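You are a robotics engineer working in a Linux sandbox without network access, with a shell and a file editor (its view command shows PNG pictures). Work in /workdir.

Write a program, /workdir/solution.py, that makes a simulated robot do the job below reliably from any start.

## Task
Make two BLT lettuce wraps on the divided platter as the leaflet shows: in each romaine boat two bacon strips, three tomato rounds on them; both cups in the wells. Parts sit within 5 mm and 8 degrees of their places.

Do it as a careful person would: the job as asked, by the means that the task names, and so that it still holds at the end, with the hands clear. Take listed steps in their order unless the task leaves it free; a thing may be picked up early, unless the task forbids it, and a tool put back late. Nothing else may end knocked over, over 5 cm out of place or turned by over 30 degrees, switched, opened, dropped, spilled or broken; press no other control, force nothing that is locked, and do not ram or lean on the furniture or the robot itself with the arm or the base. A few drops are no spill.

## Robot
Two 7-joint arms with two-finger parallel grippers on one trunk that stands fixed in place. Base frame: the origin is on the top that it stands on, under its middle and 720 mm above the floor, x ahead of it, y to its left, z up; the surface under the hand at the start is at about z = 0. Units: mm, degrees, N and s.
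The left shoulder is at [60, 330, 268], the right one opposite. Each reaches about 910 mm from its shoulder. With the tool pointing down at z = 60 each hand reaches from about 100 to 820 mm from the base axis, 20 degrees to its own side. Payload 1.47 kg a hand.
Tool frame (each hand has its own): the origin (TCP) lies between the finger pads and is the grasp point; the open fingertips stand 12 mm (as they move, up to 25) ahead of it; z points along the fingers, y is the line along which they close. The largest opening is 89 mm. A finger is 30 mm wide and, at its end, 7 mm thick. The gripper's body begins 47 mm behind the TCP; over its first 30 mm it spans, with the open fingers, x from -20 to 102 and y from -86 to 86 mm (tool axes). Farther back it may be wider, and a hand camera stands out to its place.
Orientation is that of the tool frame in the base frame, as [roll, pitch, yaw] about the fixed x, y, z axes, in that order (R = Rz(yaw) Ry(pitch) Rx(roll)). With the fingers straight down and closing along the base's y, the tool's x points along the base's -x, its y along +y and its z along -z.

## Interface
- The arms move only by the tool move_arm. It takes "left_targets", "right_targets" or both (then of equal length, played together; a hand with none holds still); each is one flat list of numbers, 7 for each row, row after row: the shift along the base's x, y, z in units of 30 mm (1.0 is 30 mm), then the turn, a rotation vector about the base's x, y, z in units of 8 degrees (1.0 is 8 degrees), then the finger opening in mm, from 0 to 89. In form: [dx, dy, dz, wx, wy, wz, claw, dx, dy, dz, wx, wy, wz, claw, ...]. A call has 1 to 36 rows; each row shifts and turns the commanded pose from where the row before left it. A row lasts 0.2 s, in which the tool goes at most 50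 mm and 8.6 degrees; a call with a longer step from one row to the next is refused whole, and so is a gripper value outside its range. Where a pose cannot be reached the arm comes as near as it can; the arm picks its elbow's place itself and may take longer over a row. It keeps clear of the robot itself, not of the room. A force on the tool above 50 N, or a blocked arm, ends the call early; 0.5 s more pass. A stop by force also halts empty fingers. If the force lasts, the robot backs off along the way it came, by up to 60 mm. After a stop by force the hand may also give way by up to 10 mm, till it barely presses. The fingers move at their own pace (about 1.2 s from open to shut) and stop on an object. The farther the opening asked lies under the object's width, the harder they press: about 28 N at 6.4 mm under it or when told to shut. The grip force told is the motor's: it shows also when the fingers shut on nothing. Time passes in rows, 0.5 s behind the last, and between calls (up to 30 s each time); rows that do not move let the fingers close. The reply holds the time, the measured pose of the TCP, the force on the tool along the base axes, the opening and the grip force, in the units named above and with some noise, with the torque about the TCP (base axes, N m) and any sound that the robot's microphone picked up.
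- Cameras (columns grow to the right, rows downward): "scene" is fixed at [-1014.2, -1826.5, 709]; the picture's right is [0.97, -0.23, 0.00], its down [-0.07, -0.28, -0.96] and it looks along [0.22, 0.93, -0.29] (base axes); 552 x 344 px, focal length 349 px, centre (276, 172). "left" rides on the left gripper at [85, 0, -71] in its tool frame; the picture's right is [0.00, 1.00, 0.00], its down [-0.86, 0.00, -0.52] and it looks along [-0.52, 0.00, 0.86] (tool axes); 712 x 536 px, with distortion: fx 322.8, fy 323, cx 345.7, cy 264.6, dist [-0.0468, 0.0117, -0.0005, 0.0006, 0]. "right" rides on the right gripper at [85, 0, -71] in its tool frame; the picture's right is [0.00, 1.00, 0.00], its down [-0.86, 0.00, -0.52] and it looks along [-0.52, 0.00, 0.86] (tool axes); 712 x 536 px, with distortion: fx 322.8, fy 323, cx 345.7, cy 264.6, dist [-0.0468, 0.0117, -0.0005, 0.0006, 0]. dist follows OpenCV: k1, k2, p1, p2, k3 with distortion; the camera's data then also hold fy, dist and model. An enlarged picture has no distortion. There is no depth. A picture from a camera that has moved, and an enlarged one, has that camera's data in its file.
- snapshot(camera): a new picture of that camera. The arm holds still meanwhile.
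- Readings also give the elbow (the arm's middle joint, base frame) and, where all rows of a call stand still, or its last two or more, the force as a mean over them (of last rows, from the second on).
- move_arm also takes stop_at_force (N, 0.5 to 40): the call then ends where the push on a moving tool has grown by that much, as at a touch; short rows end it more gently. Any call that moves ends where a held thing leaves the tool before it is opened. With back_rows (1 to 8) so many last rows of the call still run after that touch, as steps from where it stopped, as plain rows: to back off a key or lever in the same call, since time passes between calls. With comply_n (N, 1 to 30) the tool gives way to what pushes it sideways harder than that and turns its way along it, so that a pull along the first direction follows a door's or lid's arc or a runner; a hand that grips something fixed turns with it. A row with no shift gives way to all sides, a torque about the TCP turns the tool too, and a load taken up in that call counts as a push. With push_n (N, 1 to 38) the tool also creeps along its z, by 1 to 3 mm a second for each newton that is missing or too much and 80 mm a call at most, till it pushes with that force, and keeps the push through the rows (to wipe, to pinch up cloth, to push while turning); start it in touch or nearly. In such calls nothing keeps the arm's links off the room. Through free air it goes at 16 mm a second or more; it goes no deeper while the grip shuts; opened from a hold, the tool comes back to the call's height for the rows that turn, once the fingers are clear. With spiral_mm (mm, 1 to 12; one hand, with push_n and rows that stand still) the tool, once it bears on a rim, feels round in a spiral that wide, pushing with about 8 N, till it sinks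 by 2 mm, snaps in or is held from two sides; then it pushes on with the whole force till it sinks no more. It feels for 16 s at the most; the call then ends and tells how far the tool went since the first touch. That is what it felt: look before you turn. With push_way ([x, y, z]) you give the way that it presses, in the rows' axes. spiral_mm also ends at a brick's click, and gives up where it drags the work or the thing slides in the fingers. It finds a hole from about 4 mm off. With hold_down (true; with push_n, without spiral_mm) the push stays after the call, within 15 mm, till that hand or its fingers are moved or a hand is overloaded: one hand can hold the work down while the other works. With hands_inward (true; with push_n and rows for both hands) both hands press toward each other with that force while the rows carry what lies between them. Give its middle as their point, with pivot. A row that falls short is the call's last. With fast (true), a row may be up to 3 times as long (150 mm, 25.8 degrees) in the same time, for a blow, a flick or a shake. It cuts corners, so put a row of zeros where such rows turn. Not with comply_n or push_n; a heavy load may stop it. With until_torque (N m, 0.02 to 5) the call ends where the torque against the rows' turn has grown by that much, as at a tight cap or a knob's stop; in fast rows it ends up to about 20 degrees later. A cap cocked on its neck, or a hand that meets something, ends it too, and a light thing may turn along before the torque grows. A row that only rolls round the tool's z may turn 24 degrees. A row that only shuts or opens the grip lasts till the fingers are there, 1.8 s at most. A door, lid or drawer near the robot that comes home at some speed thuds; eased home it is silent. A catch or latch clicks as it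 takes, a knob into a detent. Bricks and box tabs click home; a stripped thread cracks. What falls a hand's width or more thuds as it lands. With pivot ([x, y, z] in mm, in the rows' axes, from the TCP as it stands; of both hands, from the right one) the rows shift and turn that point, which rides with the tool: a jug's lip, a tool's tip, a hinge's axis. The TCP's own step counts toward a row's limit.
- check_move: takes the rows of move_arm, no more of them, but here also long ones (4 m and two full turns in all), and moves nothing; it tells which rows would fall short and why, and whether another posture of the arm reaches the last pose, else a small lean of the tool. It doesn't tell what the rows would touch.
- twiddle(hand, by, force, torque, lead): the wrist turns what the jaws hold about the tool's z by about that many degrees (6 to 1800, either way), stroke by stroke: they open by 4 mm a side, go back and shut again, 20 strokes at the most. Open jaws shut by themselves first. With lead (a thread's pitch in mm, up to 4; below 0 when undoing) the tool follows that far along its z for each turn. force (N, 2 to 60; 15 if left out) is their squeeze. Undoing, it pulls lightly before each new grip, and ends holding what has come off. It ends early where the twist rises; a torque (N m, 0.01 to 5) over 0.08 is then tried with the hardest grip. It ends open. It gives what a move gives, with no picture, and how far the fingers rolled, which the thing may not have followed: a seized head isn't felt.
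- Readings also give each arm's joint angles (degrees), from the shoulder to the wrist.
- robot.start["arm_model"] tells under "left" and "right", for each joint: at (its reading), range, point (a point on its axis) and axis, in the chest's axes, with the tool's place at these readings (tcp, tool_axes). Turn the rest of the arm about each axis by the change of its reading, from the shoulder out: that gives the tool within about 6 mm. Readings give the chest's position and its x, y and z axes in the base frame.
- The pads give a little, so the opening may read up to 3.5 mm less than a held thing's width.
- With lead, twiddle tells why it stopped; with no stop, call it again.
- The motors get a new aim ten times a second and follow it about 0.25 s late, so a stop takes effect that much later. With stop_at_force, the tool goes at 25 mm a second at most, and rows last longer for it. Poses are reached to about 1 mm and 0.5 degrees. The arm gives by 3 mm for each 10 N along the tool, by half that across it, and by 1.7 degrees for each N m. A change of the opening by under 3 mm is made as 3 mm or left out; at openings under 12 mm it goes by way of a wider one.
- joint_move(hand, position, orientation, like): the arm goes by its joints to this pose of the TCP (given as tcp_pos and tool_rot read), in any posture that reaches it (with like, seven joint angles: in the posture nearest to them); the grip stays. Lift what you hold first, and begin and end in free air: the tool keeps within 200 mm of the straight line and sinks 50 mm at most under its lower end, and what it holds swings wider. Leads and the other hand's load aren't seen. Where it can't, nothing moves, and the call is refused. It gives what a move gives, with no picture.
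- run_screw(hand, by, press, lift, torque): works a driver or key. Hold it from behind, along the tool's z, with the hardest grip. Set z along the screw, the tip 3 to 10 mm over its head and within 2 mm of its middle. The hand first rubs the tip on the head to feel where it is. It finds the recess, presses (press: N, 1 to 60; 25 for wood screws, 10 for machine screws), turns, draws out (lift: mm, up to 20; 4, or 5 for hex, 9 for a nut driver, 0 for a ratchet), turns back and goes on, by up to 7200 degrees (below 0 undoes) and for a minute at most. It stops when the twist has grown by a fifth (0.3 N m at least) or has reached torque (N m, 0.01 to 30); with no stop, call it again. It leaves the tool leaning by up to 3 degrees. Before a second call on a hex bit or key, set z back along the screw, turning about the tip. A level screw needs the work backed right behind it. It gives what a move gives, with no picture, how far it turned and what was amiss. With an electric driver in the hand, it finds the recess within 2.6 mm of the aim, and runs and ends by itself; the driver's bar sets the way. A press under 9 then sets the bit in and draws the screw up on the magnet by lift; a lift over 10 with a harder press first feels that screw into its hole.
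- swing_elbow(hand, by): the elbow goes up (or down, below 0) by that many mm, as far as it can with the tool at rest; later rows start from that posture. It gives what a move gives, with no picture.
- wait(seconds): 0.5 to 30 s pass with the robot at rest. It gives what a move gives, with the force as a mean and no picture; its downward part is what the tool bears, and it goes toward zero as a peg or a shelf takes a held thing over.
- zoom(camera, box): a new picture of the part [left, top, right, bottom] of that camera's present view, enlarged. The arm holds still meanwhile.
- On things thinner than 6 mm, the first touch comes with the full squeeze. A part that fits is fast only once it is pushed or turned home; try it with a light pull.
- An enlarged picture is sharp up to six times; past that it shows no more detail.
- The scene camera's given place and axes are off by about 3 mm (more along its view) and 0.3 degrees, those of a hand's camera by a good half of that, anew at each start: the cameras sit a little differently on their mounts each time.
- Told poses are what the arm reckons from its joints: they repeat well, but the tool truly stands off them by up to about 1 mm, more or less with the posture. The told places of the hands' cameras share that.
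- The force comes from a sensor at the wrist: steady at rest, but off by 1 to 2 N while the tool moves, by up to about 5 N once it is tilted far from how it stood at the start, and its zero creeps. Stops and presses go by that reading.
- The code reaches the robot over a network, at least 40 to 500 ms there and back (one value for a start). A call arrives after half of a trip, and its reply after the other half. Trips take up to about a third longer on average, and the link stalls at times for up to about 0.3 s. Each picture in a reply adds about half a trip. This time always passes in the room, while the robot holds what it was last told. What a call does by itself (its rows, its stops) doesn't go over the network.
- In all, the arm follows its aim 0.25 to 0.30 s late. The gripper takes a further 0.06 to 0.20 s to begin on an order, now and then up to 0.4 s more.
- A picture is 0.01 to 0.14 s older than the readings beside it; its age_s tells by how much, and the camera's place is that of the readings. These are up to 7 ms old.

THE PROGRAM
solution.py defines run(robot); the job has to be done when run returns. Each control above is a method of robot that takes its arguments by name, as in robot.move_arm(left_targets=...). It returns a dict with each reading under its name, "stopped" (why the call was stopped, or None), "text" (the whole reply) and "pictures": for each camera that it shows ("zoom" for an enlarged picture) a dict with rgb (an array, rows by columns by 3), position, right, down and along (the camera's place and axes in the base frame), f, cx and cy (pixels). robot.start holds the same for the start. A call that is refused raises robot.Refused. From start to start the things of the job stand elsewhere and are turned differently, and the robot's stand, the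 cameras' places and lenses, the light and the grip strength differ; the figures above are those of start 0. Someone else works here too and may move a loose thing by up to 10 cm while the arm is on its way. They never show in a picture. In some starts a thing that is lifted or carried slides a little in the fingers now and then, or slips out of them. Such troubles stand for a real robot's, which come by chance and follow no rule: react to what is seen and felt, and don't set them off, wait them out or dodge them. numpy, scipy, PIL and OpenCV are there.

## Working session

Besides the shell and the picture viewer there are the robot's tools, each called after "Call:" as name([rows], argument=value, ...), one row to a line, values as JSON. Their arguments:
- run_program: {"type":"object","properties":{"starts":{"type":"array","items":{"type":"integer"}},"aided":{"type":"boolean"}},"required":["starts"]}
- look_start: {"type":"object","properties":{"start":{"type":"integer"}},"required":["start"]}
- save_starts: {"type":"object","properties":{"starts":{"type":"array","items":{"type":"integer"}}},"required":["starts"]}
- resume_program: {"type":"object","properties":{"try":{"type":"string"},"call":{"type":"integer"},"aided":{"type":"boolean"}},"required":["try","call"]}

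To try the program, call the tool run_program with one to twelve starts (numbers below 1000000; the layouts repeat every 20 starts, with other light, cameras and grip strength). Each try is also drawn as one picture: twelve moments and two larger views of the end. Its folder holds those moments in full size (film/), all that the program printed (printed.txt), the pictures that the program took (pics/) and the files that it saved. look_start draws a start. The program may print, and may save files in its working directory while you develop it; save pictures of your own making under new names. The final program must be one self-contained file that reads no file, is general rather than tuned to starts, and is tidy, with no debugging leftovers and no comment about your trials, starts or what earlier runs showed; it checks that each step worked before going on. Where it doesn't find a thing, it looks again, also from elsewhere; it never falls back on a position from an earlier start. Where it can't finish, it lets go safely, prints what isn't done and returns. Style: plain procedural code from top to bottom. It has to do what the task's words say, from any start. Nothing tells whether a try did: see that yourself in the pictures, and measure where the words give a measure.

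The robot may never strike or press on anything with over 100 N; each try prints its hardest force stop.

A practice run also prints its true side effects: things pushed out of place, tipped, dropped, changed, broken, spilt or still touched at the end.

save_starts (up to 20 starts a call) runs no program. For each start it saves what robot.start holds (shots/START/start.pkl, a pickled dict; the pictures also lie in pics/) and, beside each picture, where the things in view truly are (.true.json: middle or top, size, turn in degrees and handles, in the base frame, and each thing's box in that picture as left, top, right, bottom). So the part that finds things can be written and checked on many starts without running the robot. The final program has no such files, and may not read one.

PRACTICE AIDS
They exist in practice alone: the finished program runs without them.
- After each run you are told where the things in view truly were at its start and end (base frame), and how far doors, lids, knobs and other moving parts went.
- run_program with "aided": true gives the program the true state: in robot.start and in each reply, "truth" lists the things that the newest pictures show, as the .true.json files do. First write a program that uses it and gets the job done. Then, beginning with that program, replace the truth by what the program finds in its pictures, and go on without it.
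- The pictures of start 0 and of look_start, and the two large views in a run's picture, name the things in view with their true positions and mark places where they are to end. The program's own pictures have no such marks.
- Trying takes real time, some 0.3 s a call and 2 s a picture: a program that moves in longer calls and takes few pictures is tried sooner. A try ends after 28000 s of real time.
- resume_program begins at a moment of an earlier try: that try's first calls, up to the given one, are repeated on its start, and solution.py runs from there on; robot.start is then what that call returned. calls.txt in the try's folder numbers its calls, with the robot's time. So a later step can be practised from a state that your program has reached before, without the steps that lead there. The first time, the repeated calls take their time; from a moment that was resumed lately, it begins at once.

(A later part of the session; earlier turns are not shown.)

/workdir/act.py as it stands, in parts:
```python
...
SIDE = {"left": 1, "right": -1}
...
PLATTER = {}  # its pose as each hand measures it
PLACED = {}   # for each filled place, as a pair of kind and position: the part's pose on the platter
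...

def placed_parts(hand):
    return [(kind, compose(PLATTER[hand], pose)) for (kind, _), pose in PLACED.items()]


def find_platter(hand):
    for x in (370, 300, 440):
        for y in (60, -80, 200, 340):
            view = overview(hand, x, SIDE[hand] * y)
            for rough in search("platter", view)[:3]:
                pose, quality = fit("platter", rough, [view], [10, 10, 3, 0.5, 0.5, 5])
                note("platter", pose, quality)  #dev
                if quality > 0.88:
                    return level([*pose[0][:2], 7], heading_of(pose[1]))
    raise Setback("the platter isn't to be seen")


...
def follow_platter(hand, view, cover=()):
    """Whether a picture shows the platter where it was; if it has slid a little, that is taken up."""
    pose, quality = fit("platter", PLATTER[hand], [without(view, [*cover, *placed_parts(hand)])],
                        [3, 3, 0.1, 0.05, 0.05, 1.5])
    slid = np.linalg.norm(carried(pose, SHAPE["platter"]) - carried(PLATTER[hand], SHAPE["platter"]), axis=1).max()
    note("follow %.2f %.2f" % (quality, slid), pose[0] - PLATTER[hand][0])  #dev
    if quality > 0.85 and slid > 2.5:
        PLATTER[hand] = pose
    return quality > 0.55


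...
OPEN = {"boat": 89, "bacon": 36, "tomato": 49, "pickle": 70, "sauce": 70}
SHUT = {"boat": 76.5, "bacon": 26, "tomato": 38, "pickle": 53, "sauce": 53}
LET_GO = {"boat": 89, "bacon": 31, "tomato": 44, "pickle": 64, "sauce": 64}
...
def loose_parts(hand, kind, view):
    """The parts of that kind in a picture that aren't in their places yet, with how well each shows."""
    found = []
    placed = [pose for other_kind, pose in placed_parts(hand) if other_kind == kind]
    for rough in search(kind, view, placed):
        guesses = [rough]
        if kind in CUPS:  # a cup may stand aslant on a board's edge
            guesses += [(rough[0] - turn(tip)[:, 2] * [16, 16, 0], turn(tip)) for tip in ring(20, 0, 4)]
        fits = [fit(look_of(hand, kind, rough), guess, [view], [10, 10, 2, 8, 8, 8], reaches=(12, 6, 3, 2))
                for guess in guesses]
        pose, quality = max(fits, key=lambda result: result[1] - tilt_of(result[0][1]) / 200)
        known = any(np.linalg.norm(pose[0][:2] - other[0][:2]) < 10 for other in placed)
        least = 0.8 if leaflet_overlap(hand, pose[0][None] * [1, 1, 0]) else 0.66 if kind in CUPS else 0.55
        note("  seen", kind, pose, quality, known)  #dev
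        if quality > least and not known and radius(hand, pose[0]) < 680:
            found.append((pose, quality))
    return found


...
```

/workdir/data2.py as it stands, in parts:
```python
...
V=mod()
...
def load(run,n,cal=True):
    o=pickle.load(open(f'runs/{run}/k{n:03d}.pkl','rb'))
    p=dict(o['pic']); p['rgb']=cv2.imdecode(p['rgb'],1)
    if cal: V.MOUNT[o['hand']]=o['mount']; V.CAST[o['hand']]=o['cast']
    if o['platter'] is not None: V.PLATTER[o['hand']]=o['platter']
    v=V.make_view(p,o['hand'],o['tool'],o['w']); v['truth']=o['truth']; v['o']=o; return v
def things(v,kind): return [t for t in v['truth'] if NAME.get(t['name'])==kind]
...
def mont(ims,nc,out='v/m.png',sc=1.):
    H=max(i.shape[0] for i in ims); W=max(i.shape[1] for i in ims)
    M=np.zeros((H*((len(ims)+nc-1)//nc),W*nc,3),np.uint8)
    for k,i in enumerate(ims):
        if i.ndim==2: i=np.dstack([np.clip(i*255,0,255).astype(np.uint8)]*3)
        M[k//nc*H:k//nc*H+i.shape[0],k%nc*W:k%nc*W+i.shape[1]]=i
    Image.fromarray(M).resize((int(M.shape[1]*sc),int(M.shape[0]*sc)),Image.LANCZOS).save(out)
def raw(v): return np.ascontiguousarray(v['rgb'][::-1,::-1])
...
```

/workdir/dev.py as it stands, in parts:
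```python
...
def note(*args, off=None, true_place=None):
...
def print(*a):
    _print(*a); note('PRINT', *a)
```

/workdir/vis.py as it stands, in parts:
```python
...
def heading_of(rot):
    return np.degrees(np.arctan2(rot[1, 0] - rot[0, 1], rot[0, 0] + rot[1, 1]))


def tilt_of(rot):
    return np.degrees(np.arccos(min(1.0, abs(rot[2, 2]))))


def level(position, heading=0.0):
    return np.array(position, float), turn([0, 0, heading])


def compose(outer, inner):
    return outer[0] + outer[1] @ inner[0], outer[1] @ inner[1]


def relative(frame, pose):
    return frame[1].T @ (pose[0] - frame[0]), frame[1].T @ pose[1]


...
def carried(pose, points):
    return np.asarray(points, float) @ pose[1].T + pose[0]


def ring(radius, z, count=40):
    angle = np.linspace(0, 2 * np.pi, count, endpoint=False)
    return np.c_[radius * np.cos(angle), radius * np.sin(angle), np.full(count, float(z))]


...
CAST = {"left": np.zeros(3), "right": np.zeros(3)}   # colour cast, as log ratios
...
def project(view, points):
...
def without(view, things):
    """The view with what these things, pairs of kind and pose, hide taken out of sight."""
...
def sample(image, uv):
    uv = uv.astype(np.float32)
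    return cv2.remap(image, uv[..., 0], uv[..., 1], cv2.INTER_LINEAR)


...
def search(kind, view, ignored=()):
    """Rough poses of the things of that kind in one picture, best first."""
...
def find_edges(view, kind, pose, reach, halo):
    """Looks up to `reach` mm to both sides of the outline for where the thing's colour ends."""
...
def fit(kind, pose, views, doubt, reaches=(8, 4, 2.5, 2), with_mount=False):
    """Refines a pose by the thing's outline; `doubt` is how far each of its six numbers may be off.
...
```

```bash
cd /workdir && grep -h -E "grip boat" runs/02[56]_*/log.txt | awk '{print $5,$6,$7}' | sort | uniq -c | awk '{printf "%s: %s %s %s | ", $1,$2,$3,$4} END {print ""}'; echo; for r in runs/02[56]_*; do grep -E "(down|placed boat|PICK boat)" $r/log.txt | grep -B2 -m4 "placed boat" | grep -E "down|placed" | sed -E 's/ +/ /g; s/\(0, /(/; s/placed boat//' | cut -d' ' -f4- | paste -sd' ' | sed -E 's/(False|True) \[[^]]*\] \[[^]]*\]//g' | cut -c1-330; done
```

```text
1: 76.50 77.20 3.20 | 1: 76.50 77.70 3.60 | 1: 76.50 77.70 4.30 | 1: 76.50 77.70 4.70 | 1: 76.50 77.90 3.10 | 1: 76.50 77.90 3.50 | 1: 76.50 77.90 3.80 | 1: 76.50 77.90 4.10 | 1: 76.50 78.00 3.10 | 1: 76.50 78.00 3.60 | 1: 76.50 78.00 4.40 | 1: 76.50 78.10 7.40 | 1: 76.50 78.30 4.00 | 1: 76.50 78.30 4.20 | 1: 76.50 78.30 5.90 | 1: 76.50 78.40 5.00 | 1: 76.50 78.40 5.40 | 1: 76.50 78.40 6.00 | 1: 76.50 78.40 6.10 | 1: 76.50 78.50 4.70 | 1: 76.50 78.50 5.50 | 1: 76.50 78.50 5.70 | 1: 76.50 78.70 5.90 | 1: 76.50 78.70 6.90 | 1: 76.50 78.80 4.10 | 1: 76.50 78.80 4.30 | 2: 76.50 78.80 4.40 | 1: 76.50 78.80 4.70 | 1: 76.50 78.80 5.30 | 1: 76.50 78.80 5.40 | 1: 76.50 78.80 5.60 | 2: 76.50 78.80 6.10 | 1: 76.50 78.80 6.20 | 1: 76.50 78.80 6.70 | 1: 76.50 78.90 4.20 | 1: 76.50 78.90 5.20 | 1: 76.50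 78.90 5.50 | 1: 76.50 78.90 6.40 | 1: 76.50 79.10 5.00 | 2: 76.50 79.10 5.10 | 1: 76.50 79.20 4.80 | 1: 76.50 79.20 4.90 | 1: 76.50 79.20 5.50 | 1: 76.50 79.20 6.10 | 1: 76.50 79.20 7.20 | 

down  [68 31 4 108 -3 41 75]  (-96, 12) [-1.4 -0.1 -0.0] 0.04 1.13 0.86 | err [0.5 0.4 -0.0] t0 TRUE [-1.0 -1.0 0.0] y-90 down  [72 6 -10 147 7 28 56]  (96, 12) [0.3 -1.1 -0.0] -0.95 1.73 0.85 | err [-0.4 -0.6 -0.0] t0 TRUE [1.0 -1.0 0.0] y-91  (-96, 12) [-0.8 -0.1 -0.0] 0.66 1.53 0.86 | err [1.0 0.5 -0.0] t0 TRUE [-1.0 -1.0 0.0
down  [65 26 0 116 -0 38 66]  (-96, 12) [-0.1 0.9 -0.0] 0.02 0.65 0.82 | err [0.7 -0.5 0.1] t0 TRUE [0.0 1.0 0.0] y-90 down  [34 2 18 154 -1 22 51]  (96, 12) [0.6 -1.0 -0.0] -1.58 1.66 0.82 | err [0.5 -0.3 -0.2] t0 TRUE [1.0 -1.0 0.0] y-91  (-96, 12) [0.2 0.8 -0.0] 0.74 1.15 0.81 | err [1.0 -0.6 0.1] t0 TRUE [0.0 1.0 0.0] y-90  
down  [53 27 13 116 -10 38 72]  (-96, 12) [-2.4 -0.3 -0.0] -0.55 1.32 0.84 | err [-0.7 -0.6 0.1] t0 TRUE [-2.0 -1.0 0.0] y-91 down  [54 3 -2 152 -0 25 52]  (96, 12) [0.1 -0.9 -0.0] -1.26 2.15 0.83 | err [-1.8 -1.1 -0.1] t0 TRUE [1.0 -1.0 0.0] y-91  (-96, 12) [-1.9 -0.6 -0.0] 0.34 1.84 0.83 | err [-0.2 -0.9 0.1] t0 TRUE [-2.0 -1.
down  [48 28 19 116 -14 38 76]  (-96, 12) [-0.6 -0.6 -0.0] -0.17 1.30 0.86 | err [-0.6 1.0 0.0] t0 TRUE [-1.0 -1.0 0.0] y-90 down  [74 1 -21 155 -9 20 -119]  (96, 12) [-3.8 0.0 -0.0] -0.09 1.94 0.81 | err [-2.1 0.7 -0.1] t0 TRUE [-3.0 0.0 0.0] y-90  (96, 12) [-3.4 -0.1 -0.0] -0.14 2.12 0.82 | err [-1.8 0.5 -0.1] t0 TRUE [-3.0 0.
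down  [46 29 21 115 -20 40 81]  (-96, 12) [-1.3 -0.9 -0.0] 0.52 1.43 0.84 | err [-0.5 0.5 -0.0] t0 TRUE [-1.0 -1.0 0.0] y-90 down  [44 6 10 145 -10 38 62]  (96, 12) [-1.9 -0.4 -0.0] -2.87 1.84 0.85 | err [-1.2 0.0 0.0] t0 TRUE [-1.0 0.0 0.0] y-93  (-96, 12) [-0.7 -0.5 -0.0] 1.57 2.43 0.84 | err [0.1 1.0 -0.0] t0 TRUE [-1.0 -1.0 
down  [39 22 25 126 -20 35 78]  (-96, 12) [-1.0 -1.3 0.0] -0.10 0.70 0.84 | err [-1.1 -0.7 0.0] t0 TRUE [-1.0 -1.0 0.0] y-90 down  [38 -3 9 160 2 24 46]  (96, 12) [-1.9 -0.4 -0.0] -0.86 1.73 0.85 | err [-1.6 0.2 -0.0] t0 TRUE [-1.0 -1.0 0.0] y-91  (-96, 12) [-0.8 -1.1 0.0] 0.26 0.78 0.83 | err [-0.9 -0.6 0.0] t0 TRUE [-1.0 -1.0 
down  [18 19 41 134 -27 34 81]  (-96, 12) [-2.3 -0.2 -0.0] 0.40 1.16 0.85 | err [-0.2 0.3 -0.0] t0 TRUE [-2.0 -1.0 0.0] y-90 down  [20 -10 22 166 9 24 34]  (96, 12) [-1.5 -0.3 -0.0] -0.83 2.54 0.82 | err [-1.9 0.2 0.0] t0 TRUE [0.0 -1.0 0.0] y-91  (-96, 12) [-1.4 0.1 -0.0] 1.23 1.79 0.84 | err [0.6 0.6 -0.1] t0 TRUE [-2.0 -1.0 0
down  [80 31 -8 109 7 40 68]  (-96, 12) [-0.2 -1.2 -0.0] -0.64 1.36 0.85 | err [-0.6 -0.8 -0.0] t0 TRUE [0.0 -1.0 0.0] y-91 down  [70 2 -7 155 -0 16 -117]  (96, 12) [-3.8 -1.0 -0.0] -0.48 1.73 0.75 | err [-1.2 -0.6 0.0] t0 TRUE [-3.0 -1.0 0.0] y-90  (96, 12) [-4.0 -0.7 -0.0] -0.53 1.83 0.78 | err [-1.4 -0.3 0.0] t0 TRUE [-3.0 -1
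down  [98 27 -28 120 20 38 57]  (-96, 12) [-0.7 -0.4 -0.0] -0.33 1.19 0.84 | err [-0.9 0.4 0.0] t0 TRUE [0.0 -1.0 0.0] y-91 down  [80 -4 -22 161 15 20 -136]  (96, 12) [-3.6 -0.5 -0.0] -0.42 1.68 0.84 | err [-1.9 0.3 -0.0] t0 TRUE [-2.0 -1.0 0.0] y-90  (96, 12) [-3.6 -0.6 -0.0] -0.49 1.85 0.84 | err [-1.9 0.2 -0.0] t0 TRUE [-2.0 
down  [47 29 19 114 -18 40 78]  (-96, 12) [0.6 -0.3 -0.0] 0.45 1.41 0.85 | err [1.3 -0.0 0.0] t0 TRUE [0.0 -1.0 0.0] y-90 down  [100 -2 -49 161 -8 9 -122]  (96, 12) [0.4 -1.7 -0.0] 1.01 1.94 0.83 | err [-0.4 -0.4 -0.0] t0 TRUE [2.0 -2.0 0.0] y-89  (-96, 12) [0.5 -0.9 -0.0] 0.78 1.20 0.83 | err [1.3 -0.6 0.0] t0 TRUE [0.0 -1.0 0.
down  [16 20 44 134 -28 36 83]  (-96, 12) [-0.5 -1.3 -0.0] 0.70 1.15 0.83 | err [-1.1 -0.2 -0.1] t0 TRUE [-1.0 -1.0 0.0] y-90 down  [19 -10 24 166 10 24 33]  (96, 12) [0.9 -0.2 -0.0] -0.54 2.18 0.82 | err [-2.6 0.9 0.0] t0 TRUE [2.0 -1.0 0.0] y-90  (-96, 12) [-0.4 -1.1 -0.0] 1.51 2.00 0.82 | err [-1.0 0.0 -0.1] t0 TRUE [-1.0 -1.
down  [76 26 -11 118 6 34 61]  (-96, 12) [0.2 -1.2 0.0] -0.68 1.11 0.86 | err [-0.1 -0.7 0.1] t0 TRUE [1.0 -1.0 0.0] y-91 down  [51 -2 2 159 23 14 -148]  (96, 12) [-3.6 -0.2 -0.0] 0.86 1.86 0.85 | err [-1.4 0.2 -0.2] t0 TRUE [-2.0 -1.0 0.0] y-89  (96, 12) [-3.8 -0.2 -0.0] 0.88 2.09 0.83 | err [-1.6 0.2 -0.2] t0 TRUE [-2.0 -1.0 0
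down  [48 28 18 116 -14 39 76]  (-96, 12) [-0.8 0.3 -0.0] -0.02 1.35 0.86 | err [-0.4 1.2 -0.0] t0 TRUE [-1.0 0.0 0.0] y-90 down  [63 2 -10 152 1 27 53]  (96, 12) [-0.5 0.9 -0.0] 0.79 2.19 0.82 | err [-1.7 0.9 -0.0] t0 TRUE [1.0 1.0 0.0] y-89  (-96, 12) [0.2 0.6 -0.0] 0.94 2.27 0.85 | err [0.6 1.6 -0.0] t0 TRUE [-1.0 0.0 0.0] y-
down  [65 26 0 116 0 38 66]  (-96, 12) [-0.2 0.3 -0.0] -0.04 1.19 0.88 | err [0.2 1.5 -0.0] t0 TRUE [0.0 0.0 0.0] y-90 down  [78 -3 -26 163 8 6 -136]  (96, 12) [-2.4 1.8 -0.0] 2.90 2.17 0.80 | err [-1.5 0.9 0.0] t0 TRUE [-1.0 2.0 0.0] y-87  (-96, 12) [0.8 0.5 -0.0] 0.61 1.53 0.83 | err [1.1 1.7 -0.0] t0 TRUE [0.0 0.0 0.0] y-90  
down  [63 27 3 116 -2 38 66]  (-96, 12) [1.4 -0.7 -0.0] -0.69 1.21 0.85 | err [-1.3 0.3 0.0] t0 TRUE [2.0 -1.0 0.0] y-91 down  [59 -2 -6 161 12 9 -138]  (96, 12) [-4.8 -1.6 -0.0] -0.49 1.73 0.80 | err [-2.7 0.4 -0.0] t0 TRUE [-4.0 -2.0 0.0] y-90  (96, 12) [-5.1 -1.9 -0.0] -0.41 2.21 0.80 | err [-3.0 0.1 -0.0] t0 TRUE [-4.0 -2.0 
down  [39 23 25 125 -21 37 79]  (-96, 12) [-1.1 -0.9 -0.0] 0.37 1.27 0.84 | err [-0.4 -0.4 -0.0] t0 TRUE [-1.0 -1.0 0.0] y-90 down  [38 -4 9 160 1 24 46]  (96, 12) [-0.9 -0.5 -0.0] -1.17 2.30 0.82 | err [-1.7 -0.0 -0.0] t0 TRUE [1.0 -1.0 0.0] y-91  (-96, 12) [-0.2 -0.7 -0.0] 1.27 1.78 0.82 | err [0.5 -0.2 -0.0] t0 TRUE [-1.0 -1.
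down  [69 26 -3 118 -5 34 71]  (-96, 12) [2.2 0.0 -0.0] -0.22 1.01 0.87 | err [0.7 0.8 0.0] t0 TRUE [2.0 0.0 0.0] y-90 down  [62 2 -9 154 -13 21 -114]  (96, 12) [-0.9 0.2 -0.0] 0.34 1.91 0.83 | err [-0.6 0.9 -0.0] t0 TRUE [0.0 0.0 0.0] y-90  (-96, 12) [3.1 0.5 -0.0] 0.46 1.58 0.85 | err [1.6 1.3 0.0] t0 TRUE [2.0 0.0 0.0] y-90  
down  [68 31 5 108 -4 41 75]  (-96, 12) [1.2 0.7 0.0] -0.35 0.72 0.85 | err [0.9 0.9 0.1] t0 TRUE [1.0 0.0 0.0] y-91 down  [165 -11 -107 153 -30 19 -95]  (96, 12) [-1.2 -0.8 0.0] 0.68 1.01 0.81 | err [-1.0 0.4 -0.0] t0 TRUE [0.0 -1.0 0.0] y-90  (-96, 12) [1.3 0.3 0.0] 0.40 1.30 0.81 | err [1.1 0.4 0.1] t0 TRUE [1.0 0.0 0.0] y-91
down  [41 28 30 119 -22 38 85]  (-96, 12) [-0.0 -0.2 -0.0] 0.07 1.15 0.85 | err [-0.5 -0.1 -0.0] t0 TRUE [0.0 -1.0 0.0] y-90 down  [43 -2 16 157 2 25 56]  (96, 12) [0.8 -0.9 -0.0] -1.84 2.21 0.76 | err [-0.6 -0.7 -0.0] t0 TRUE [1.0 -1.0 0.0] y-91  (-96, 12) [0.5 -0.3 -0.0] 0.93 1.84 0.82 | err [-0.0 -0.1 -0.1] t0 TRUE [0.0 -1.0 
down  [77 34 -10 105 6 41 65]  (-96, 12) [-0.4 -0.5 -0.0] -0.66 1.14 0.87 | err [0.9 -0.1 -0.0] t0 TRUE [0.0 -1.0 0.0] y-91 down  [27 9 29 145 -11 25 65]  (96, 12) [-0.4 -0.9 -0.0] -1.38 2.01 0.82 | err [-0.2 -0.5 0.0] t0 TRUE [0.0 -1.0 0.0] y-91  (-96, 12) [0.6 -0.6 -0.0] -0.16 1.24 0.85 | err [1.9 -0.1 -0.1] t0 TRUE [0.0 -1.0 
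```

```bash
cd /workdir && cat > exb.py <<'E'
import glob,re,numpy as np
rows=[]
for run in sorted(glob.glob('runs/02[3-9]_*')):
    try: L=open(run+'/log.txt').read().split('\n')
    except: continue
    held=[]
    for i,l in enumerate(L):
        if 'PICK boat' in l: held=[]
        m=re.search(r'held boat \[(.*?)\] \[(.*?)\] (\S+) (\S+) \| err \[(.*?)\] t(\d+)',l)
        if m: held.append(m)
        m=re.search(r'placed boat \(0, (-?96), 12\) \[(.*?)\] .* err \[(.*?)\] .*TRUE \[(.*?)\]',l)
        if m and len(held)>=2:
            h=held[-1]; hp=np.array(h.group(1).split(),float)
            rows.append((hp[0]>0,int(m.group(1)),hp,np.array(h.group(2).split(),float),np.array(h.group(5).split(),float),np.array(m.group(4).split(),float),np.array(m.group(3).split(),float),run[5:],int(h.group(6)),len(held)))
            held=[]
for r in sorted(rows,key=lambda r:(r[0],r[1])): print(int(r[0]),r[1],r[2],r[3],'err',r[4],'t',r[8],'true',r[5][:2],'merr',r[6][:2],r[7],r[9])
E
python3 exb.py
```

```text
0 96 [-57.5  -0.2  18. ] [1.3 3.7] err [ 0.5 -0.8 -0.7] t 1 true [-1. -1.] merr [-1.8 -1.6] 023_start12 3
0 96 [-56.8   1.1  13.8] [-7.3  4.9] err [ 0.6 -1.2 -1.1] t 5 true [-2.  0.] merr [-0.2  1.5] 023_start61 3
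0 96 [-56.9   1.   18.5] [-0.3  5. ] err [ 0.5  0.7 -3.4] t 3 true [-3.  0.] merr [-2.1  0.7] 025_start105 3
0 96 [-56.9   0.7  19.3] [-5.8  3.2] err [ 2.5 -0.4 -2.5] t 1 true [-3. -1.] merr [-1.2 -0.6] 025_start117 3
0 96 [-57.8   0.9  14.2] [-7.  -3.2] err [ 2.8  0.1 -2.7] t 2 true [-2. -1.] merr [-1.9  0.3] 026_start121 3
0 96 [-56.3   1.3  16.7] [-8.9  6.7] err [-0.6  0.   0.2] t 4 true [ 2. -2.] merr [-0.4 -0.4] 026_start123 3
0 96 [-56.9   1.8  17.7] [-10.7   1.6] err [ 3.4  1.8 -1.5] t 2 true [-2. -1.] merr [-1.4  0.2] 026_start128 3
0 96 [-55.2   1.6  17.6] [-11.6   6.6] err [ 2.2 -1.2 -2.7] t 4 true [-1.  2.] merr [-1.5  0.9] 026_start130 3
0 96 [-57.1   1.2  16.1] [-10.1   4.8] err [ 1.6  0.7 -0.9] t 7 true [-4. -2.] merr [-2.7  0.4] 026_start133 3
0 96 [-56.4   0.6  18.4] [0.5 5.7] err [0.7 0.5 0. ] t 4 true [0. 0.] merr [-0.6  0.9] 026_start136 3
0 96 [-56.2   1.   16.4] [-6.5  2.7] err [1.2 0.6 1. ] t 2 true [ 0. -1.] merr [-1.   0.4] 026_start137 3
1 -96 [55.5 -0.2 18.3] [-2.   1.3] err [-1.6 -0.7 -1.4] t 0 true [-1. -2.] merr [-2.  -1.3] 023_start12 3
1 -96 [56.  -0.6 17.8] [ 1.4 -2.3] err [-0.3  1.2 -0.9] t 2 true [-1. -1.] merr [-0.7  0.9] 023_start26 3
1 -96 [55.5 -1.3 14.9] [ 1.5 20.9] err [3.1 0.4 0.7] t 2 true [-3. -1.] merr [0.8 0.6] 023_start61 3
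1 -96 [56.1  0.1 18.3] [ 1.5 -1.8] err [3.5 0.6 0.4] t 1 true [-2.  1.] merr [0.5 0.3] 023_start61 2
1 -96 [55.6 -0.1 18.2] [ 2.5 -1.8] err [ 1.7 -0.5 -1.7] t 2 true [-1.  0.] merr [ 0.7 -0.2] 023_start78 3
1 -96 [54.7  0.2 18.8] [ 2.9 -0.7] err [ 1.6  0.4 -2.3] t 0 true [-1. -1.] merr [0.5 0.4] 025_start100 3
1 -96 [56.1  0.3 17.5] [-2.   0.5] err [ 0.8 -0.2 -1.8] t 1 true [0. 1.] merr [ 0.7 -0.5] 025_start102 3
1 -96 [56.1  0.  17.7] [-2.8  0.6] err [ 1.   0.1 -2.1] t 0 true [-2. -1.] merr [-0.7 -0.6] 025_start104 3
1 -96 [56.8 -0.1 17.4] [2. 2.] err [-1.7  1.1 -2.8] t 1 true [-1. -1.] merr [-0.6  1. ] 025_start105 3
1 -96 [55.3 -0.1 19.1] [ 3.5 -2.3] err [ 0.4  0.9 -2. ] t 2 true [-1. -1.] merr [-0.5  0.5] 025_start111 3
1 -96 [56.3 -0.1 18.6] [ 3.4 -1.8] err [ 0.8  0.2 -1.1] t 2 true [-1. -1.] merr [-1.1 -0.7] 025_start114 3
1 -96 [55.3 -0.2 18.3] [ 3.1 -2.2] err [ 1.6  0.2 -2.3] t 0 true [-2. -1.] merr [-0.2  0.3] 025_start115 3
1 -96 [55.2  0.3 17.5] [ 2.1 -0.7] err [-0.2  0.8 -2.3] t 0 true [ 0. -1.] merr [-0.6 -0.8] 025_start117 3
1 -96 [55.6  0.2 17.6] [ 2.  -0.4] err [ 1.1 -0.2 -2.1] t 1 true [ 0. -1.] merr [-0.9  0.4] 026_start121 3
1 -96 [54.7 -0.  19. ] [ 2.3 -2.4] err [ 2.   0.3 -1.7] t 2 true [ 0. -1.] merr [ 1.3 -0. ] 026_start123 3
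1 -96 [55.6 -0.2 18.8] [ 2.1 -3.2] err [-0.7  0.5 -2.5] t 3 true [-1. -1.] merr [-1.1 -0.2] 026_start127 3
1 -96 [55.9  0.5 19.5] [-3.3 -2.4] err [ 0.7 -0.1 -1.9] t 1 true [ 1. -1.] merr [-0.1 -0.7] 026_start128 3
1 -96 [56.4 -0.3 18.2] [ 2.7 -0.2] err [ 1.2  1.2 -1.7] t 1 true [-1.  0.] merr [-0.4  1.2] 026_start129 3
1 -96 [56.5 -0.3 18.6] [2.2 0.5] err [ 1.4  0.7 -1.9] t 0 true [0. 0.] merr [0.2 1.5] 026_start130 3
1 -96 [56.4  0.3 17.3] [-1.4 -2.1] err [-0.9  1.2 -1.5] t 0 true [ 2. -1.] merr [-1.3  0.3] 026_start133 3
1 -96 [54.8  0.2 19.6] [ 3.4 -3.3] err [ 1.3  0.4 -2.2] t 3 true [-1. -1.] merr [-0.4 -0.4] 026_start134 3
1 -96 [55.8 -0.6 19.6] [6.9 0.1] err [ 0.3  1.1 -0.6] t 4 true [2. 0.] merr [0.7 0.8] 026_start136 3
1 -96 [56.2 -0.1 17.1] [ 1.7 -1.3] err [ 0.2  0.7 -1.1] t 1 true [1. 0.] merr [0.9 0.9] 026_start137 3
1 -96 [55.6  0.  18.2] [-2.5 -0.4] err [ 0.3 -0.6 -2.6] t 1 true [ 0. -1.] merr [-0.5 -0.1] 026_start138 3
1 -96 [55.9  0.1 18.9] [3.1 0.8] err [ 1.9  0.3 -1.9] t 0 true [ 0. -1.] merr [ 0.9 -0.1] 026_start139 3
1 96 [56.  -0.6 16.4] [-1.8 -1.5] err [-0.2  0.6 -2.2] t 0 true [ 0. -1.] merr [-1.1  1.1] 023_start26 3
1 96 [55.3 -0.4 17.6] [ 1.9 -1.4] err [ 1.2  0.6 -1.3] t 1 true [-1. -1.] merr [ 0.5 -0.6] 023_start78 3
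1 96 [55.1 -0.4 15.1] [ 4.2 -0.1] err [-1.1  1.  -2.5] t 0 true [ 1. -1.] merr [-0.4 -0.6] 025_start100 3
1 96 [55.3 -0.1 17.5] [-1.5 -2.8] err [-0.3  0.4 -2.7] t 0 true [ 1. -1.] merr [ 0.5 -0.3] 025_start102 3
1 96 [55.4  0.1 17.1] [-2.2  0.6] err [-1.5  0.1 -2.6] t 1 true [ 1. -1.] merr [-1.8 -1.1] 025_start104 3
1 96 [56.1 -0.6 17.4] [-1.3 -2.5] err [-1.3  1.  -2.7] t 1 true [0. 0.] merr [-2.4  1.1] 025_start105 2
1 96 [54.9  1.  14.9] [ 0.8 14.1] err [-0.   1.8 -1.1] t 2 true [-1.  0.] merr [-1.2  0. ] 025_start111 3
1 96 [56.5 -0.2 15.4] [ 0.1 -0.6] err [ 0.2  0.5 -0.1] t 0 true [-1. -1.] merr [-1.6  0.2] 025_start114 3
1 96 [54.9 -0.2 17.9] [-2.4 -1.1] err [-0.5 -0.1 -2.4] t 1 true [ 0. -1.] merr [-1.9  0.2] 025_start115 3
1 96 [56.8 -0.6 15.8] [-0.7  0. ] err [ 0.1  0.7 -1.6] t 0 true [ 0. -1.] merr [-1. -0.] 025_start117 2
1 96 [54.7  0.2 18.1] [-0.9 -0.8] err [ 0.2 -0.6 -1.2] t 1 true [1. 0.] merr [-1.6  0.2] 026_start121 2
1 96 [56.5 -0.6 17.4] [-2.3  0.5] err [-1.2  0.  -1.7] t 1 true [ 2. -1.] merr [-2.6  0.9] 026_start127 3
1 96 [56.2  0.  16.3] [ 0.  -1.5] err [-1.9  0.9 -1.6] t 1 true [ 3. -1.] merr [-1.1  0. ] 026_start128 2
1 96 [56.   0.1 22. ] [-1.4  0.5] err [1.  0.1 0.9] t 3 true [1. 1.] merr [-1.7  0.9] 026_start129 3
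1 96 [55.7 -0.2 15.2] [-1. -1.] err [-2.4  1.7 -1.8] t 1 true [ 1. -2.] merr [-1.4  0. ] 026_start133 2
1 96 [55.1 -0.  18.2] [-2.   0.9] err [ 0.5  0.6 -2.1] t 0 true [ 1. -1.] merr [-1.7 -0. ] 026_start134 3
1 96 [55.5 -0.3 18.7] [-2.6 -0.6] err [-1.  -0.3 -3.8] t 1 true [ 1. -1.] merr [-0.6 -0.7] 026_start138 3
1 96 [56.1 -0.2 19. ] [-2.5 -2.3] err [ 1.4  0.  -1.9] t 0 true [ 0. -1.] merr [-0.2 -0.5] 026_start139 3
```

```bash
cd /workdir && cat > exp.py <<'E'
from data2 import *
import sys,os
res=[]
for run in sorted(glob.glob('runs/02[56]_*'))[int(sys.argv[1])::2]:
    r=run[5:]; n=len(glob.glob(run+'/k*.pkl')); cnt=0
    for k in range(1,n+1):
        o=pickle.load(open(f'{run}/k{k:03d}.pkl','rb'))
        if o['tool'][0][2]<215: continue
        cnt+=1
        if cnt%3: continue
        v=load(r,k)
        P=things(v,'platter')
        parts=[]
        if P:
            pp=V.level(P[0]['centre'],P[0]['yaw']+90)
            for t in things(v,'boat'):
                rel=V.relative(pp,V.level(t['centre']))[0]
                if abs(rel[0])<10 and abs(abs(rel[1])-96)<10: parts.append(('boat',V.level(rel)))
        for rough in V.search('platter',v)[:3]:
            cover=[(kk,V.compose(rough,p)) for kk,p in parts]
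            pose,q=V.fit('platter',rough,[V.without(v,cover)],[10,10,3,.5,.5,5])
            true=bool(P) and np.linalg.norm(pose[0][:2]-pp[0][:2])<8
            res.append((true,len(parts),round(q,2),r,k))
for t in (False,True):
  for n in (0,1,2):
    print(t,n,sorted([x[2] for x in res if x[0]==t and x[1]==n],reverse=not t)[:16],len([x for x in res if x[0]==t and x[1]==n]))
print(sorted([x for x in res if not x[0]],key=lambda x:-x[2])[:5])
E
(python3 exp.py 0 > /tmp/a0 & python3 exp.py 1 > /tmp/a1; wait); cat /tmp/a0 /tmp/a1
```

```text
False 0 [0.75, 0.74, 0.73, 0.72, 0.72, 0.72, 0.72, 0.72, 0.72, 0.72, 0.72, 0.72, 0.71, 0.71, 0.71, 0.71] 101
False 1 [] 0
False 2 [0.77, 0.73, 0.62, 0.59, 0.59, 0.55, 0.53, 0.53, 0.53, 0.53, 0.53, 0.51, 0.51, 0.49, 0.46, 0.44] 22
True 0 [] 0
True 1 [] 0
True 2 [0.96, 0.99, 0.99, 0.99, 0.99, 0.99, 0.99, 1.0, 1.0, 1.0, 1.0, 1.0, 1.0, 1.0, 1.0, 1.0] 19
[(np.False_, 2, 0.77, '026_start136', 51), (False, 0, 0.75, '026_start138', 75), (False, 0, 0.74, '025_start111', 108), (False, 0, 0.73, '025_start100', 30), (np.False_, 2, 0.73, '026_start129', 46)]
False 0 [1.0, 1.0, 0.99, 0.99, 0.99, 0.94, 0.86, 0.86, 0.85, 0.85, 0.78, 0.77, 0.77, 0.77, 0.74, 0.74] 142
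False 1 [] 0
False 2 [0.84, 0.82, 0.81, 0.6, 0.55, 0.54, 0.54, 0.53, 0.53, 0.52, 0.51, 0.33, 0.21] 13
True 0 [1.0, 1.0] 2
True 1 [] 0
True 2 [0.97, 0.98, 0.99, 0.99, 0.99, 0.99, 1.0, 1.0, 1.0, 1.0, 1.0, 1.0, 1.0, 1.0] 14
[(False, 0, 1.0, '025_start114', 128), (False, 0, 1.0, '025_start114', 158), (False, 0, 0.99, '025_start114', 143), (False, 0, 0.99, '026_start134', 140), (False, 0, 0.99, '026_start134', 149)]
```

```bash
cd /workdir && cat > exp2.py <<'E'
from data2 import *
for r,k in [('025_start114',128),('025_start114',143),('026_start134',140)]:
    v=load(r,k)
    for rough in V.search('platter',v)[:3]:
        pose,q=V.fit('platter',rough,[v],[10,10,3,.5,.5,5])
        print(r,k,pose[0].round(),round(V.heading_of(pose[1])),round(q,2),v['o']['platter'][0].round(),len(V.find_edges(v,'platter',pose,2,1.4)['weight']))
E
python3 exp2.py; sed -i 's/true=bool(P) and np.linalg.norm(pose\[0\]\[:2\]-pp\[0\]\[:2\])<8/true=np.linalg.norm(pose[0][:2]-pp[0][:2])<8/; s/^        if P:$/        pp=o["platter"]\n        if pp is None: continue\n        if 1:/; /pp=V.level(P\[0\]/d' exp.py; (python3 exp.py 0 > /tmp/a0 & python3 exp.py 1 > /tmp/a1; wait); cat /tmp/a0 /tmp/a1
```

```text
025_start114 128 [333.  -0.   7.] 0 1.0 [334.  -0.   7.] 77
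025_start114 143 [334.  -0.   7.] 0 0.99 [334.  -0.   7.] 77
026_start134 140 [334.   1.   6.] 0 0.99 [335.  -0.   7.] 80
026_start134 140 [376. 315.  -0.] 0 0.7 [335.  -0.   7.] 120
False 0 [] 0
False 1 [0.58, 0.55, 0.53, 0.53, 0.53, 0.51, 0.5, 0.49, 0.49, 0.48, 0.47] 11
False 2 [0.79, 0.78, 0.75, 0.73, 0.71, 0.69, 0.69, 0.68, 0.67, 0.66, 0.65, 0.65, 0.64, 0.64, 0.64, 0.64] 112
True 0 [] 0
True 1 [] 0
True 2 [0.96, 0.99, 0.99, 0.99, 0.99, 0.99, 0.99, 0.99, 0.99, 1.0, 1.0, 1.0, 1.0, 1.0, 1.0, 1.0] 19
[(np.False_, 2, 0.79, '025_start111', 108), (np.False_, 2, 0.78, '026_start136', 51), (np.False_, 2, 0.75, '025_start111', 80), (np.False_, 2, 0.73, '026_start129', 46), (np.False_, 2, 0.71, '025_start115', 30)]
False 0 [] 0
False 1 [0.75, 0.59, 0.57, 0.56, 0.54, 0.54, 0.54, 0.53, 0.53, 0.51, 0.49] 11
False 2 [0.84, 0.81, 0.79, 0.69, 0.68, 0.68, 0.66, 0.65, 0.65, 0.64, 0.64, 0.64, 0.63, 0.63, 0.63, 0.63] 133
True 0 [1.0] 1
True 1 [] 0
True 2 [0.97, 0.99, 0.99, 0.99, 0.99, 0.99, 0.99, 0.99, 1.0, 1.0, 1.0, 1.0, 1.0, 1.0, 1.0, 1.0] 24
[(np.False_, 2, 0.84, '026_start130', 51), (np.False_, 2, 0.81, '026_start134', 130), (np.False_, 2, 0.79, '026_start139', 112), (np.False_, 1, 0.75, '026_start139', 23), (np.False_, 2, 0.69, '025_start117', 91)]
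```

```bash
cd /workdir && python3 - <<'E'
s=open('act.py').read()
s=s.replace('''                pose, quality = fit("platter", rough, [view], [10, 10, 3, 0.5, 0.5, 5])
                note("platter", pose, quality)  #dev
                if quality > 0.88:''','''                pose, quality = fit("platter", rough, [without(view, placed_parts(rough))], [10, 10, 3, 0.5, 0.5, 5])
                note("platter", pose, quality)  #dev
                if quality > 0.9:''')
s=s.replace('''def placed_parts(hand):
    return [(kind, compose(PLATTER[hand], pose)) for (kind, _), pose in PLACED.items()]''','''def placed_parts(platter):
    return [(kind, compose(platter, pose)) for (kind, _), pose in PLACED.items()]''')
s=s.replace('*placed_parts(hand)]','*placed_parts(PLATTER[hand])]').replace('in placed_parts(hand) if','in placed_parts(PLATTER[hand]) if')
s=s.replace('"tomato": 38, "pickle": 53, "sauce": 53}','"tomato": 38, "pickle": 52, "sauce": 52}')
open('act.py','w').write(s)
E
grep -n "placed_parts" act.py
cat > exc.py <<'E'
from data2 import *
import sys,os
res=[]
for run in sorted(glob.glob('runs/02[456]_*'))[int(sys.argv[1])::2]:
    r=run[5:]; n=len(glob.glob(run+'/k*.pkl')); cnt=0
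    for k in range(1,n+1):
        o=pickle.load(open(f'{run}/k{k:03d}.pkl','rb'))
        if o['tool'][0][2]<215 or o['hand']!='left' or o['platter'] is None or k<30: continue
        v=load(r,k)
        for kind in V.CUPS:
            for pose,q in V.loose_parts('left',kind,v):
                T=things(v,kind)
                true=bool(T) and np.linalg.norm(pose[0][:2]-T[0]['centre'][:2])<12
                res.append((kind,bool(true),round(q,2),int(V.tilt_of(pose[1])),T[0]['tilt'] if true else None,r,k,V.relative(o['platter'],pose)[0].round().tolist()))
pickle.dump(res,open('/tmp/c%s.pkl'%sys.argv[1],'wb'))
E
(python3 exc.py 0 & python3 exc.py 1; wait); python3 - <<'E'
import pickle
res=pickle.load(open('/tmp/c0.pkl','rb'))+pickle.load(open('/tmp/c1.pkl','rb'))
for kind in('pickle','sauce'):
    print(kind,'true',len([x for x in res if x[0]==kind and x[1]]),sorted((x[2],x[3],x[4]) for x in res if x[0]==kind and x[1])[:14])
    F=[x for x in res if x[0]==kind and not x[1]]
    print(len(F))
    for x in sorted(F,key=lambda x:-x[2])[:25]: print('  ',x[2:])
E
```

```text
215:def placed_parts(platter):
224:                pose, quality = fit("platter", rough, [without(view, placed_parts(rough))], [10, 10, 3, 0.5, 0.5, 5])
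258:    pose, quality = fit("platter", PLATTER[hand], [without(view, [*cover, *placed_parts(PLATTER[hand])])],
326:    placed = [pose for other_kind, pose in placed_parts(PLATTER[hand]) if other_kind == kind]Traceback (most recent call last):
  File "/workdir/exc.py", line 11, in <module>
    for pose,q in V.loose_parts('left',kind,v):
                  ~~~~~~~~~~~~~^^^^^^^^^^^^^^^
  File "S", line 692, in loose_parts
  File "S", line 398, in radius
  File "S", line 394, in column
KeyError: 'robot'
Traceback (most recent call last):
  File "/workdir/exc.py", line 11, in <module>
    for pose,q in V.loose_parts('left',kind,v):
                  ~~~~~~~~~~~~~^^^^^^^^^^^^^^^
  File "S", line 692, in loose_parts
  File "S", line 398, in radius
  File "S", line 394, in column
KeyError: 'robot'
Traceback (most recent call last):
  File "<stdin>", line 2, in <module>
FileNotFoundError: [Errno 2] No such file or directory: '/tmp/c0.pkl'
```

```bash
cd /workdir && cat >> data2.py <<'E'
V.column=lambda hand: np.array([60.,330*V.SIDE[hand]])
E
cat > exc2.py <<'E'
import pickle
res=pickle.load(open('/tmp/c0.pkl','rb'))+pickle.load(open('/tmp/c1.pkl','rb'))
for kind in('pickle','sauce'):
    print(kind,'true',len([x for x in res if x[0]==kind and x[1]]),sorted((x[2],x[3],x[4]) for x in res if x[0]==kind and x[1])[:14])
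    F=[x for x in res if x[0]==kind and not x[1]]
    print(len(F))
    for x in sorted(F,key=lambda x:-x[2])[:25]: print('  ',x[2:])
E
(python3 exc.py 0 & python3 exc.py 1; wait); python3 exc2.py
```

```text
pickle true 154 [(0.93, 3, 0), (0.97, 2, 0), (0.97, 2, 0), (0.97, 2, 0), (0.97, 2, 0), (0.97, 2, 0), (0.98, 0, 0), (0.99, 0, 0), (0.99, 1, 0), (0.99, 2, 0), (0.99, 2, 0), (1.0, 0, 0), (1.0, 0, 0), (1.0, 0, 0)]
0
sauce true 117 [(0.69, 2, 0), (0.71, 28, 0), (0.72, 2, 0), (0.72, 2, 0), (0.75, 2, 0), (0.76, 0, 0), (0.76, 21, 0), (0.78, 0, 0), (0.81, 1, 0), (0.82, 1, 0), (0.83, 22, 21), (0.85, 21, 21), (0.85, 21, 21), (0.85, 21, 21)]
6
   (1.0, 3, None, '026_start121', 153, [50.0, -2.0, 16.0])
   (1.0, 3, None, '026_start121', 161, [51.0, -1.0, 16.0])
   (0.96, 3, None, '026_start121', 148, [51.0, -2.0, 16.0])
   (0.71, 25, None, '026_start134', 128, [-24.0, -81.0, 16.0])
   (0.67, 26, None, '025_start102', 119, [10.0, -93.0, 16.0])
   (0.67, 27, None, '025_start102', 127, [10.0, -94.0, 16.0])
```

```bash
cd /workdir && grep -E "#(14[6-9]|15[0-4]|16[01]) " runs/026_start121/log.txt | grep -v -E "follow|placed (tomato|boat)" | cut -c1-140; python3 - <<'E'
from data2 import *
mont([raw(load('026_start121',k)) for k in (148,153)]+[raw(load('026_start134',128)),raw(load('025_start102',119))],2,sc=0.9)
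E
```

```text
 916.9 #146 placed pickle (52, 0, 15.5) [0.2 0.1 0.0] -0.01 1.35 1.00 | err [-0.1 -0.1 -0.5] t0 TRUE [0.0 0.0 0.5] y139
 918.5 #147 placed pickle (52, 0, 15.5) [0.3 0.2 0.0] 0.07 1.79 1.00 | err [-0.0 0.0 -0.5] t0 TRUE [0.0 0.0 0.5] y139
 923.2 #148   seen sauce [196.2 297.6 23.1] h-0 t1 1.00 False
 923.2 #148   seen sauce [340.4 47.1 23.3] h-1 t15 0.40 False
 923.2 #148   seen sauce [241.7 52.9 23.1] h-1 t19 0.57 False
 923.2 #148   seen sauce [296.6 -128.2 23.0] h0 t3 0.45 False
 923.2 #148   seen sauce [252.7 -112.4 23.1] h1 t19 0.40 False
 923.2 #148   seen sauce [370.4 -5.1 23.5] h-0 t22 0.35 False
 923.2 #148   seen sauce [288.4 -57.1 23.0] h0 t1 0.24 False
 923.2 #148   seen sauce [532.6 -26.0 23.2] h0 t2 0.19 False
 923.2 #148   seen sauce [518.0 117.3 23.4] h-0 t5 0.15 False
 923.2 #148   seen sauce [292.4 -2.0 22.7] h1 t19 0.24 False
 923.2 #148   seen sauce [471.5 144.8 22.9] h0 t4 0.17 False
 923.2 #148   seen sauce [340.8 -57.4 23.0] h-0 t12 0.58 False
 923.2 #148 PICK sauce [196.2 297.6 23.1] h-0 t1 190
 926.5 #148 posture left True [12 -36 2 145 1 71 13]
 935.0 #149 measured sauce [197.7 297.4 25.3] h-1 t0 1.00 | err [-0.3 -0.6 0.3] t0
 937.5 #150 measured sauce [197.6 297.5 25.2] h-1 t0 1.00 | err [-0.4 -0.5 0.2] t0
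 945.0 #150 grip sauce 53.00 54.80 16.90
 945.0 #151 held sauce [0.1 0.3 23.5] [0.3 -0.2] 0.98 16.90 | err [-0.3 -0.4 0.2] t0
 945.0 #151 spot [264.0 261.2] 76.96
 949.0 #152 held sauce [0.2 0.7 23.7] [0.6 -0.2] 1.00 17.30 | err [-0.1 -0.4 0.5] t0
 961.2 #152 posture left False [93 -24 -56 125 159 -70 -129]
 967.7 #153   seen sauce [338.9 48.5 23.1] h-0 t8 0.38 False
 967.7 #153   seen sauce [262.7 260.3 23.2] h-0 t1 0.83 False
 967.7 #153   seen sauce [244.2 51.3 23.3] h-0 t8 0.54 False
 967.7 #153   seen sauce [372.7 4.5 23.3] h1 t17 0.38 False
 967.7 #153   seen sauce [296.1 -129.2 23.1] h0 t3 0.48 False
 967.7 #153   seen sauce [289.3 -58.1 23.0] h0 t1 0.24 False
 967.7 #153   seen sauce [244.0 -104.3 22.9] h-1 t24 0.38 False
 967.7 #153   seen sauce [533.8 -34.4 23.3] h0 t20 0.33 False
 967.7 #153   seen sauce [518.5 116.4 23.4] h-0 t5 0.15 False
 967.7 #153   seen sauce [291.9 -2.8 22.7] h1 t21 0.24 False
 967.7 #153   seen sauce [460.6 153.0 22.8] h-0 t23 0.25 False
 967.7 #153   seen sauce [340.1 -58.2 22.9] h-0 t11 0.57 False
 967.7 #153 PICK sauce [262.7 260.3 23.2] h-0 t1 180
 973.0 #154 measured sauce [263.4 260.6 24.5] h-0 t0 1.00 | err [-0.6 -0.4 -0.5] t0
1000.8 #160   seen sauce [335.7 47.5 23.1] h0 t7 0.31 False
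1000.8 #160   seen sauce [262.8 260.0 23.0] h1 t8 0.56 False
1000.8 #160   seen sauce [222.5 66.7 23.1] h-0 t3 0.24 False
1000.8 #160   seen sauce [371.7 -2.9 23.3] h-0 t6 0.35 False
1000.8 #160   seen sauce [228.4 -118.5 23.3] h-0 t6 0.33 False
1000.8 #160   seen sauce [288.2 -56.7 23.1] h-0 t2 0.17 False
1000.8 #160   seen sauce [294.3 -10.1 23.2] h-0 t3 0.18 False
1000.8 #160   seen sauce [291.8 -103.8 23.0] h-0 t5 0.31 False
1000.8 #160   seen sauce [509.7 132.5 23.0] h-0 t3 0.34 False
1000.8 #160   seen sauce [511.6 23.7 23.1] h0 t15 0.33 False
1000.8 #160   seen sauce [377.3 -73.6 23.3] h0 t16 0.33 False
1000.8 #160   seen sauce [297.3 47.7 23.0] h-1 t15 0.38 False
1004.6 #161   seen sauce [264.3 260.2 23.2] h2 t3 0.78 False
1004.6 #161   seen sauce [340.2 47.0 23.4] h-1 t16 0.39 False
1004.6 #161   seen sauce [245.3 51.3 23.3] h-0 t7 0.50 False
1004.6 #161   seen sauce [282.0 -130.7 23.4] h0 t15 0.49 False
1004.6 #161   seen sauce [370.4 -5.4 23.6] h0 t23 0.40 False
1004.6 #161   seen sauce [253.5 -112.4 23.1] h1 t20 0.38 False
1004.6 #161   seen sauce [290.1 -57.6 23.1] h0 t2 0.22 False
1004.6 #161   seen sauce [518.3 117.0 23.3] h-0 t4 0.14 False
1004.6 #161   seen sauce [534.2 -34.0 23.2] h0 t21 0.29 False
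1004.6 #161   seen sauce [292.5 -1.9 22.7] h0 t19 0.24 False
1004.6 #161   seen sauce [469.8 144.1 22.9] h0 t3 0.12 False
1004.6 #161   seen sauce [339.1 -51.4 22.8] h-1 t9 0.58 False
1004.6 #161 PICK sauce [264.3 260.2 23.2] h2 t3 220
```

View /workdir/v/m.png

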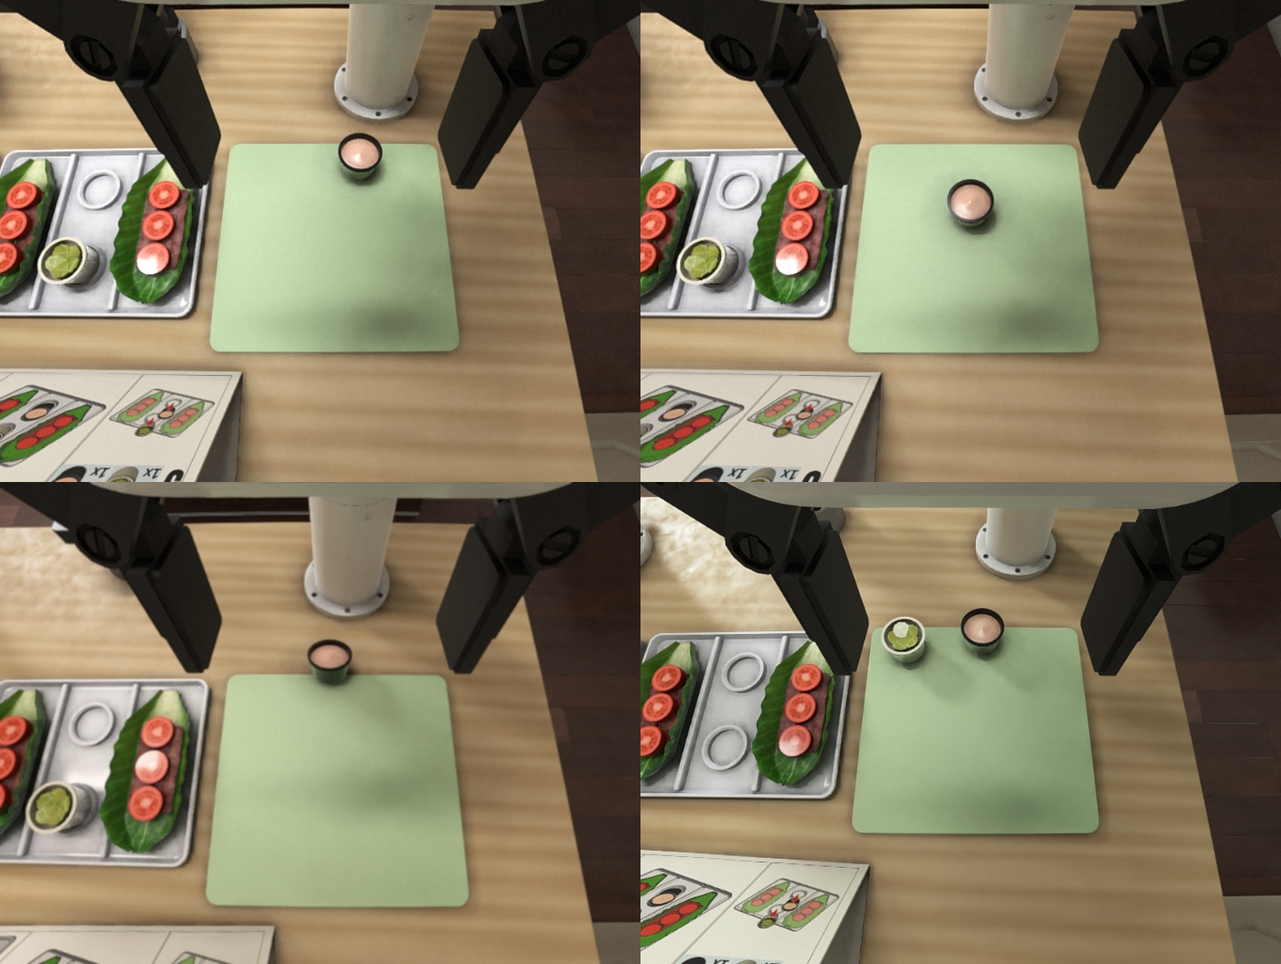

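```bash
cd /workdir && cat > exc3.py <<'E'
from data2 import *
import sys,os
res=[]
for run in sorted(glob.glob('runs/02[3456]_*'))[int(sys.argv[1])::2]:
    r=run[5:]; n=len(glob.glob(run+'/k*.pkl')); cnt=0
    for k in range(1,n+1):
        o=pickle.load(open(f'{run}/k{k:03d}.pkl','rb'))
        if o['tool'][0][2]<215 or o['hand']!='left' or o['platter'] is None: continue
        v=load(r,k)
        T=things(v,'sauce')
        for pose in V.search('sauce',v):
            true=bool(T) and np.linalg.norm(pose[0][:2]-T[0]['centre'][:2])<14
            L=v['log']-V.CAST['left'].astype(np.float32)
            c=np.median(V.sample(L,V.project(v,V.carried(pose,np.vstack([V.ring(a,12,12) for a in (4,8,12)])))[None])[0],0)
            rim=np.median(V.sample(L,V.project(v,V.carried(pose,V.ring(25.5,16,36)))[None])[0],0)
            res.append((bool(true),c[0]-c[1],c[1]-c[2],c.mean()-rim.mean(),rim[0]-rim[1],rim[1]-rim[2],r,k,pose[0].round()))
pickle.dump(res,open('/tmp/c%s.pkl'%sys.argv[1],'wb'))
E
(python3 exc3.py 0 & python3 exc3.py 1; wait); cat > exc4.py <<'E'
import pickle,numpy as np
import matplotlib; matplotlib.use('Agg'); import matplotlib.pyplot as plt
res=pickle.load(open('/tmp/c0.pkl','rb'))+pickle.load(open('/tmp/c1.pkl','rb'))
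A=np.array([x[:6] for x in res],float); T=A[:,0]>0
f,ax=plt.subplots(1,3,figsize=(15,5))
for a,(i,j) in zip(ax,[(1,2),(1,3),(4,5)]):
    a.plot(A[~T,i],A[~T,j],'r.',ms=3); a.plot(A[T,i],A[T,j],'b.',ms=4); a.grid()
plt.tight_layout(); plt.savefig('v/m.png',dpi=80)
E
python3 exc4.py 2>&1 | tail -1
```

```text
ModuleNotFoundError: No module named 'matplotlib'
```

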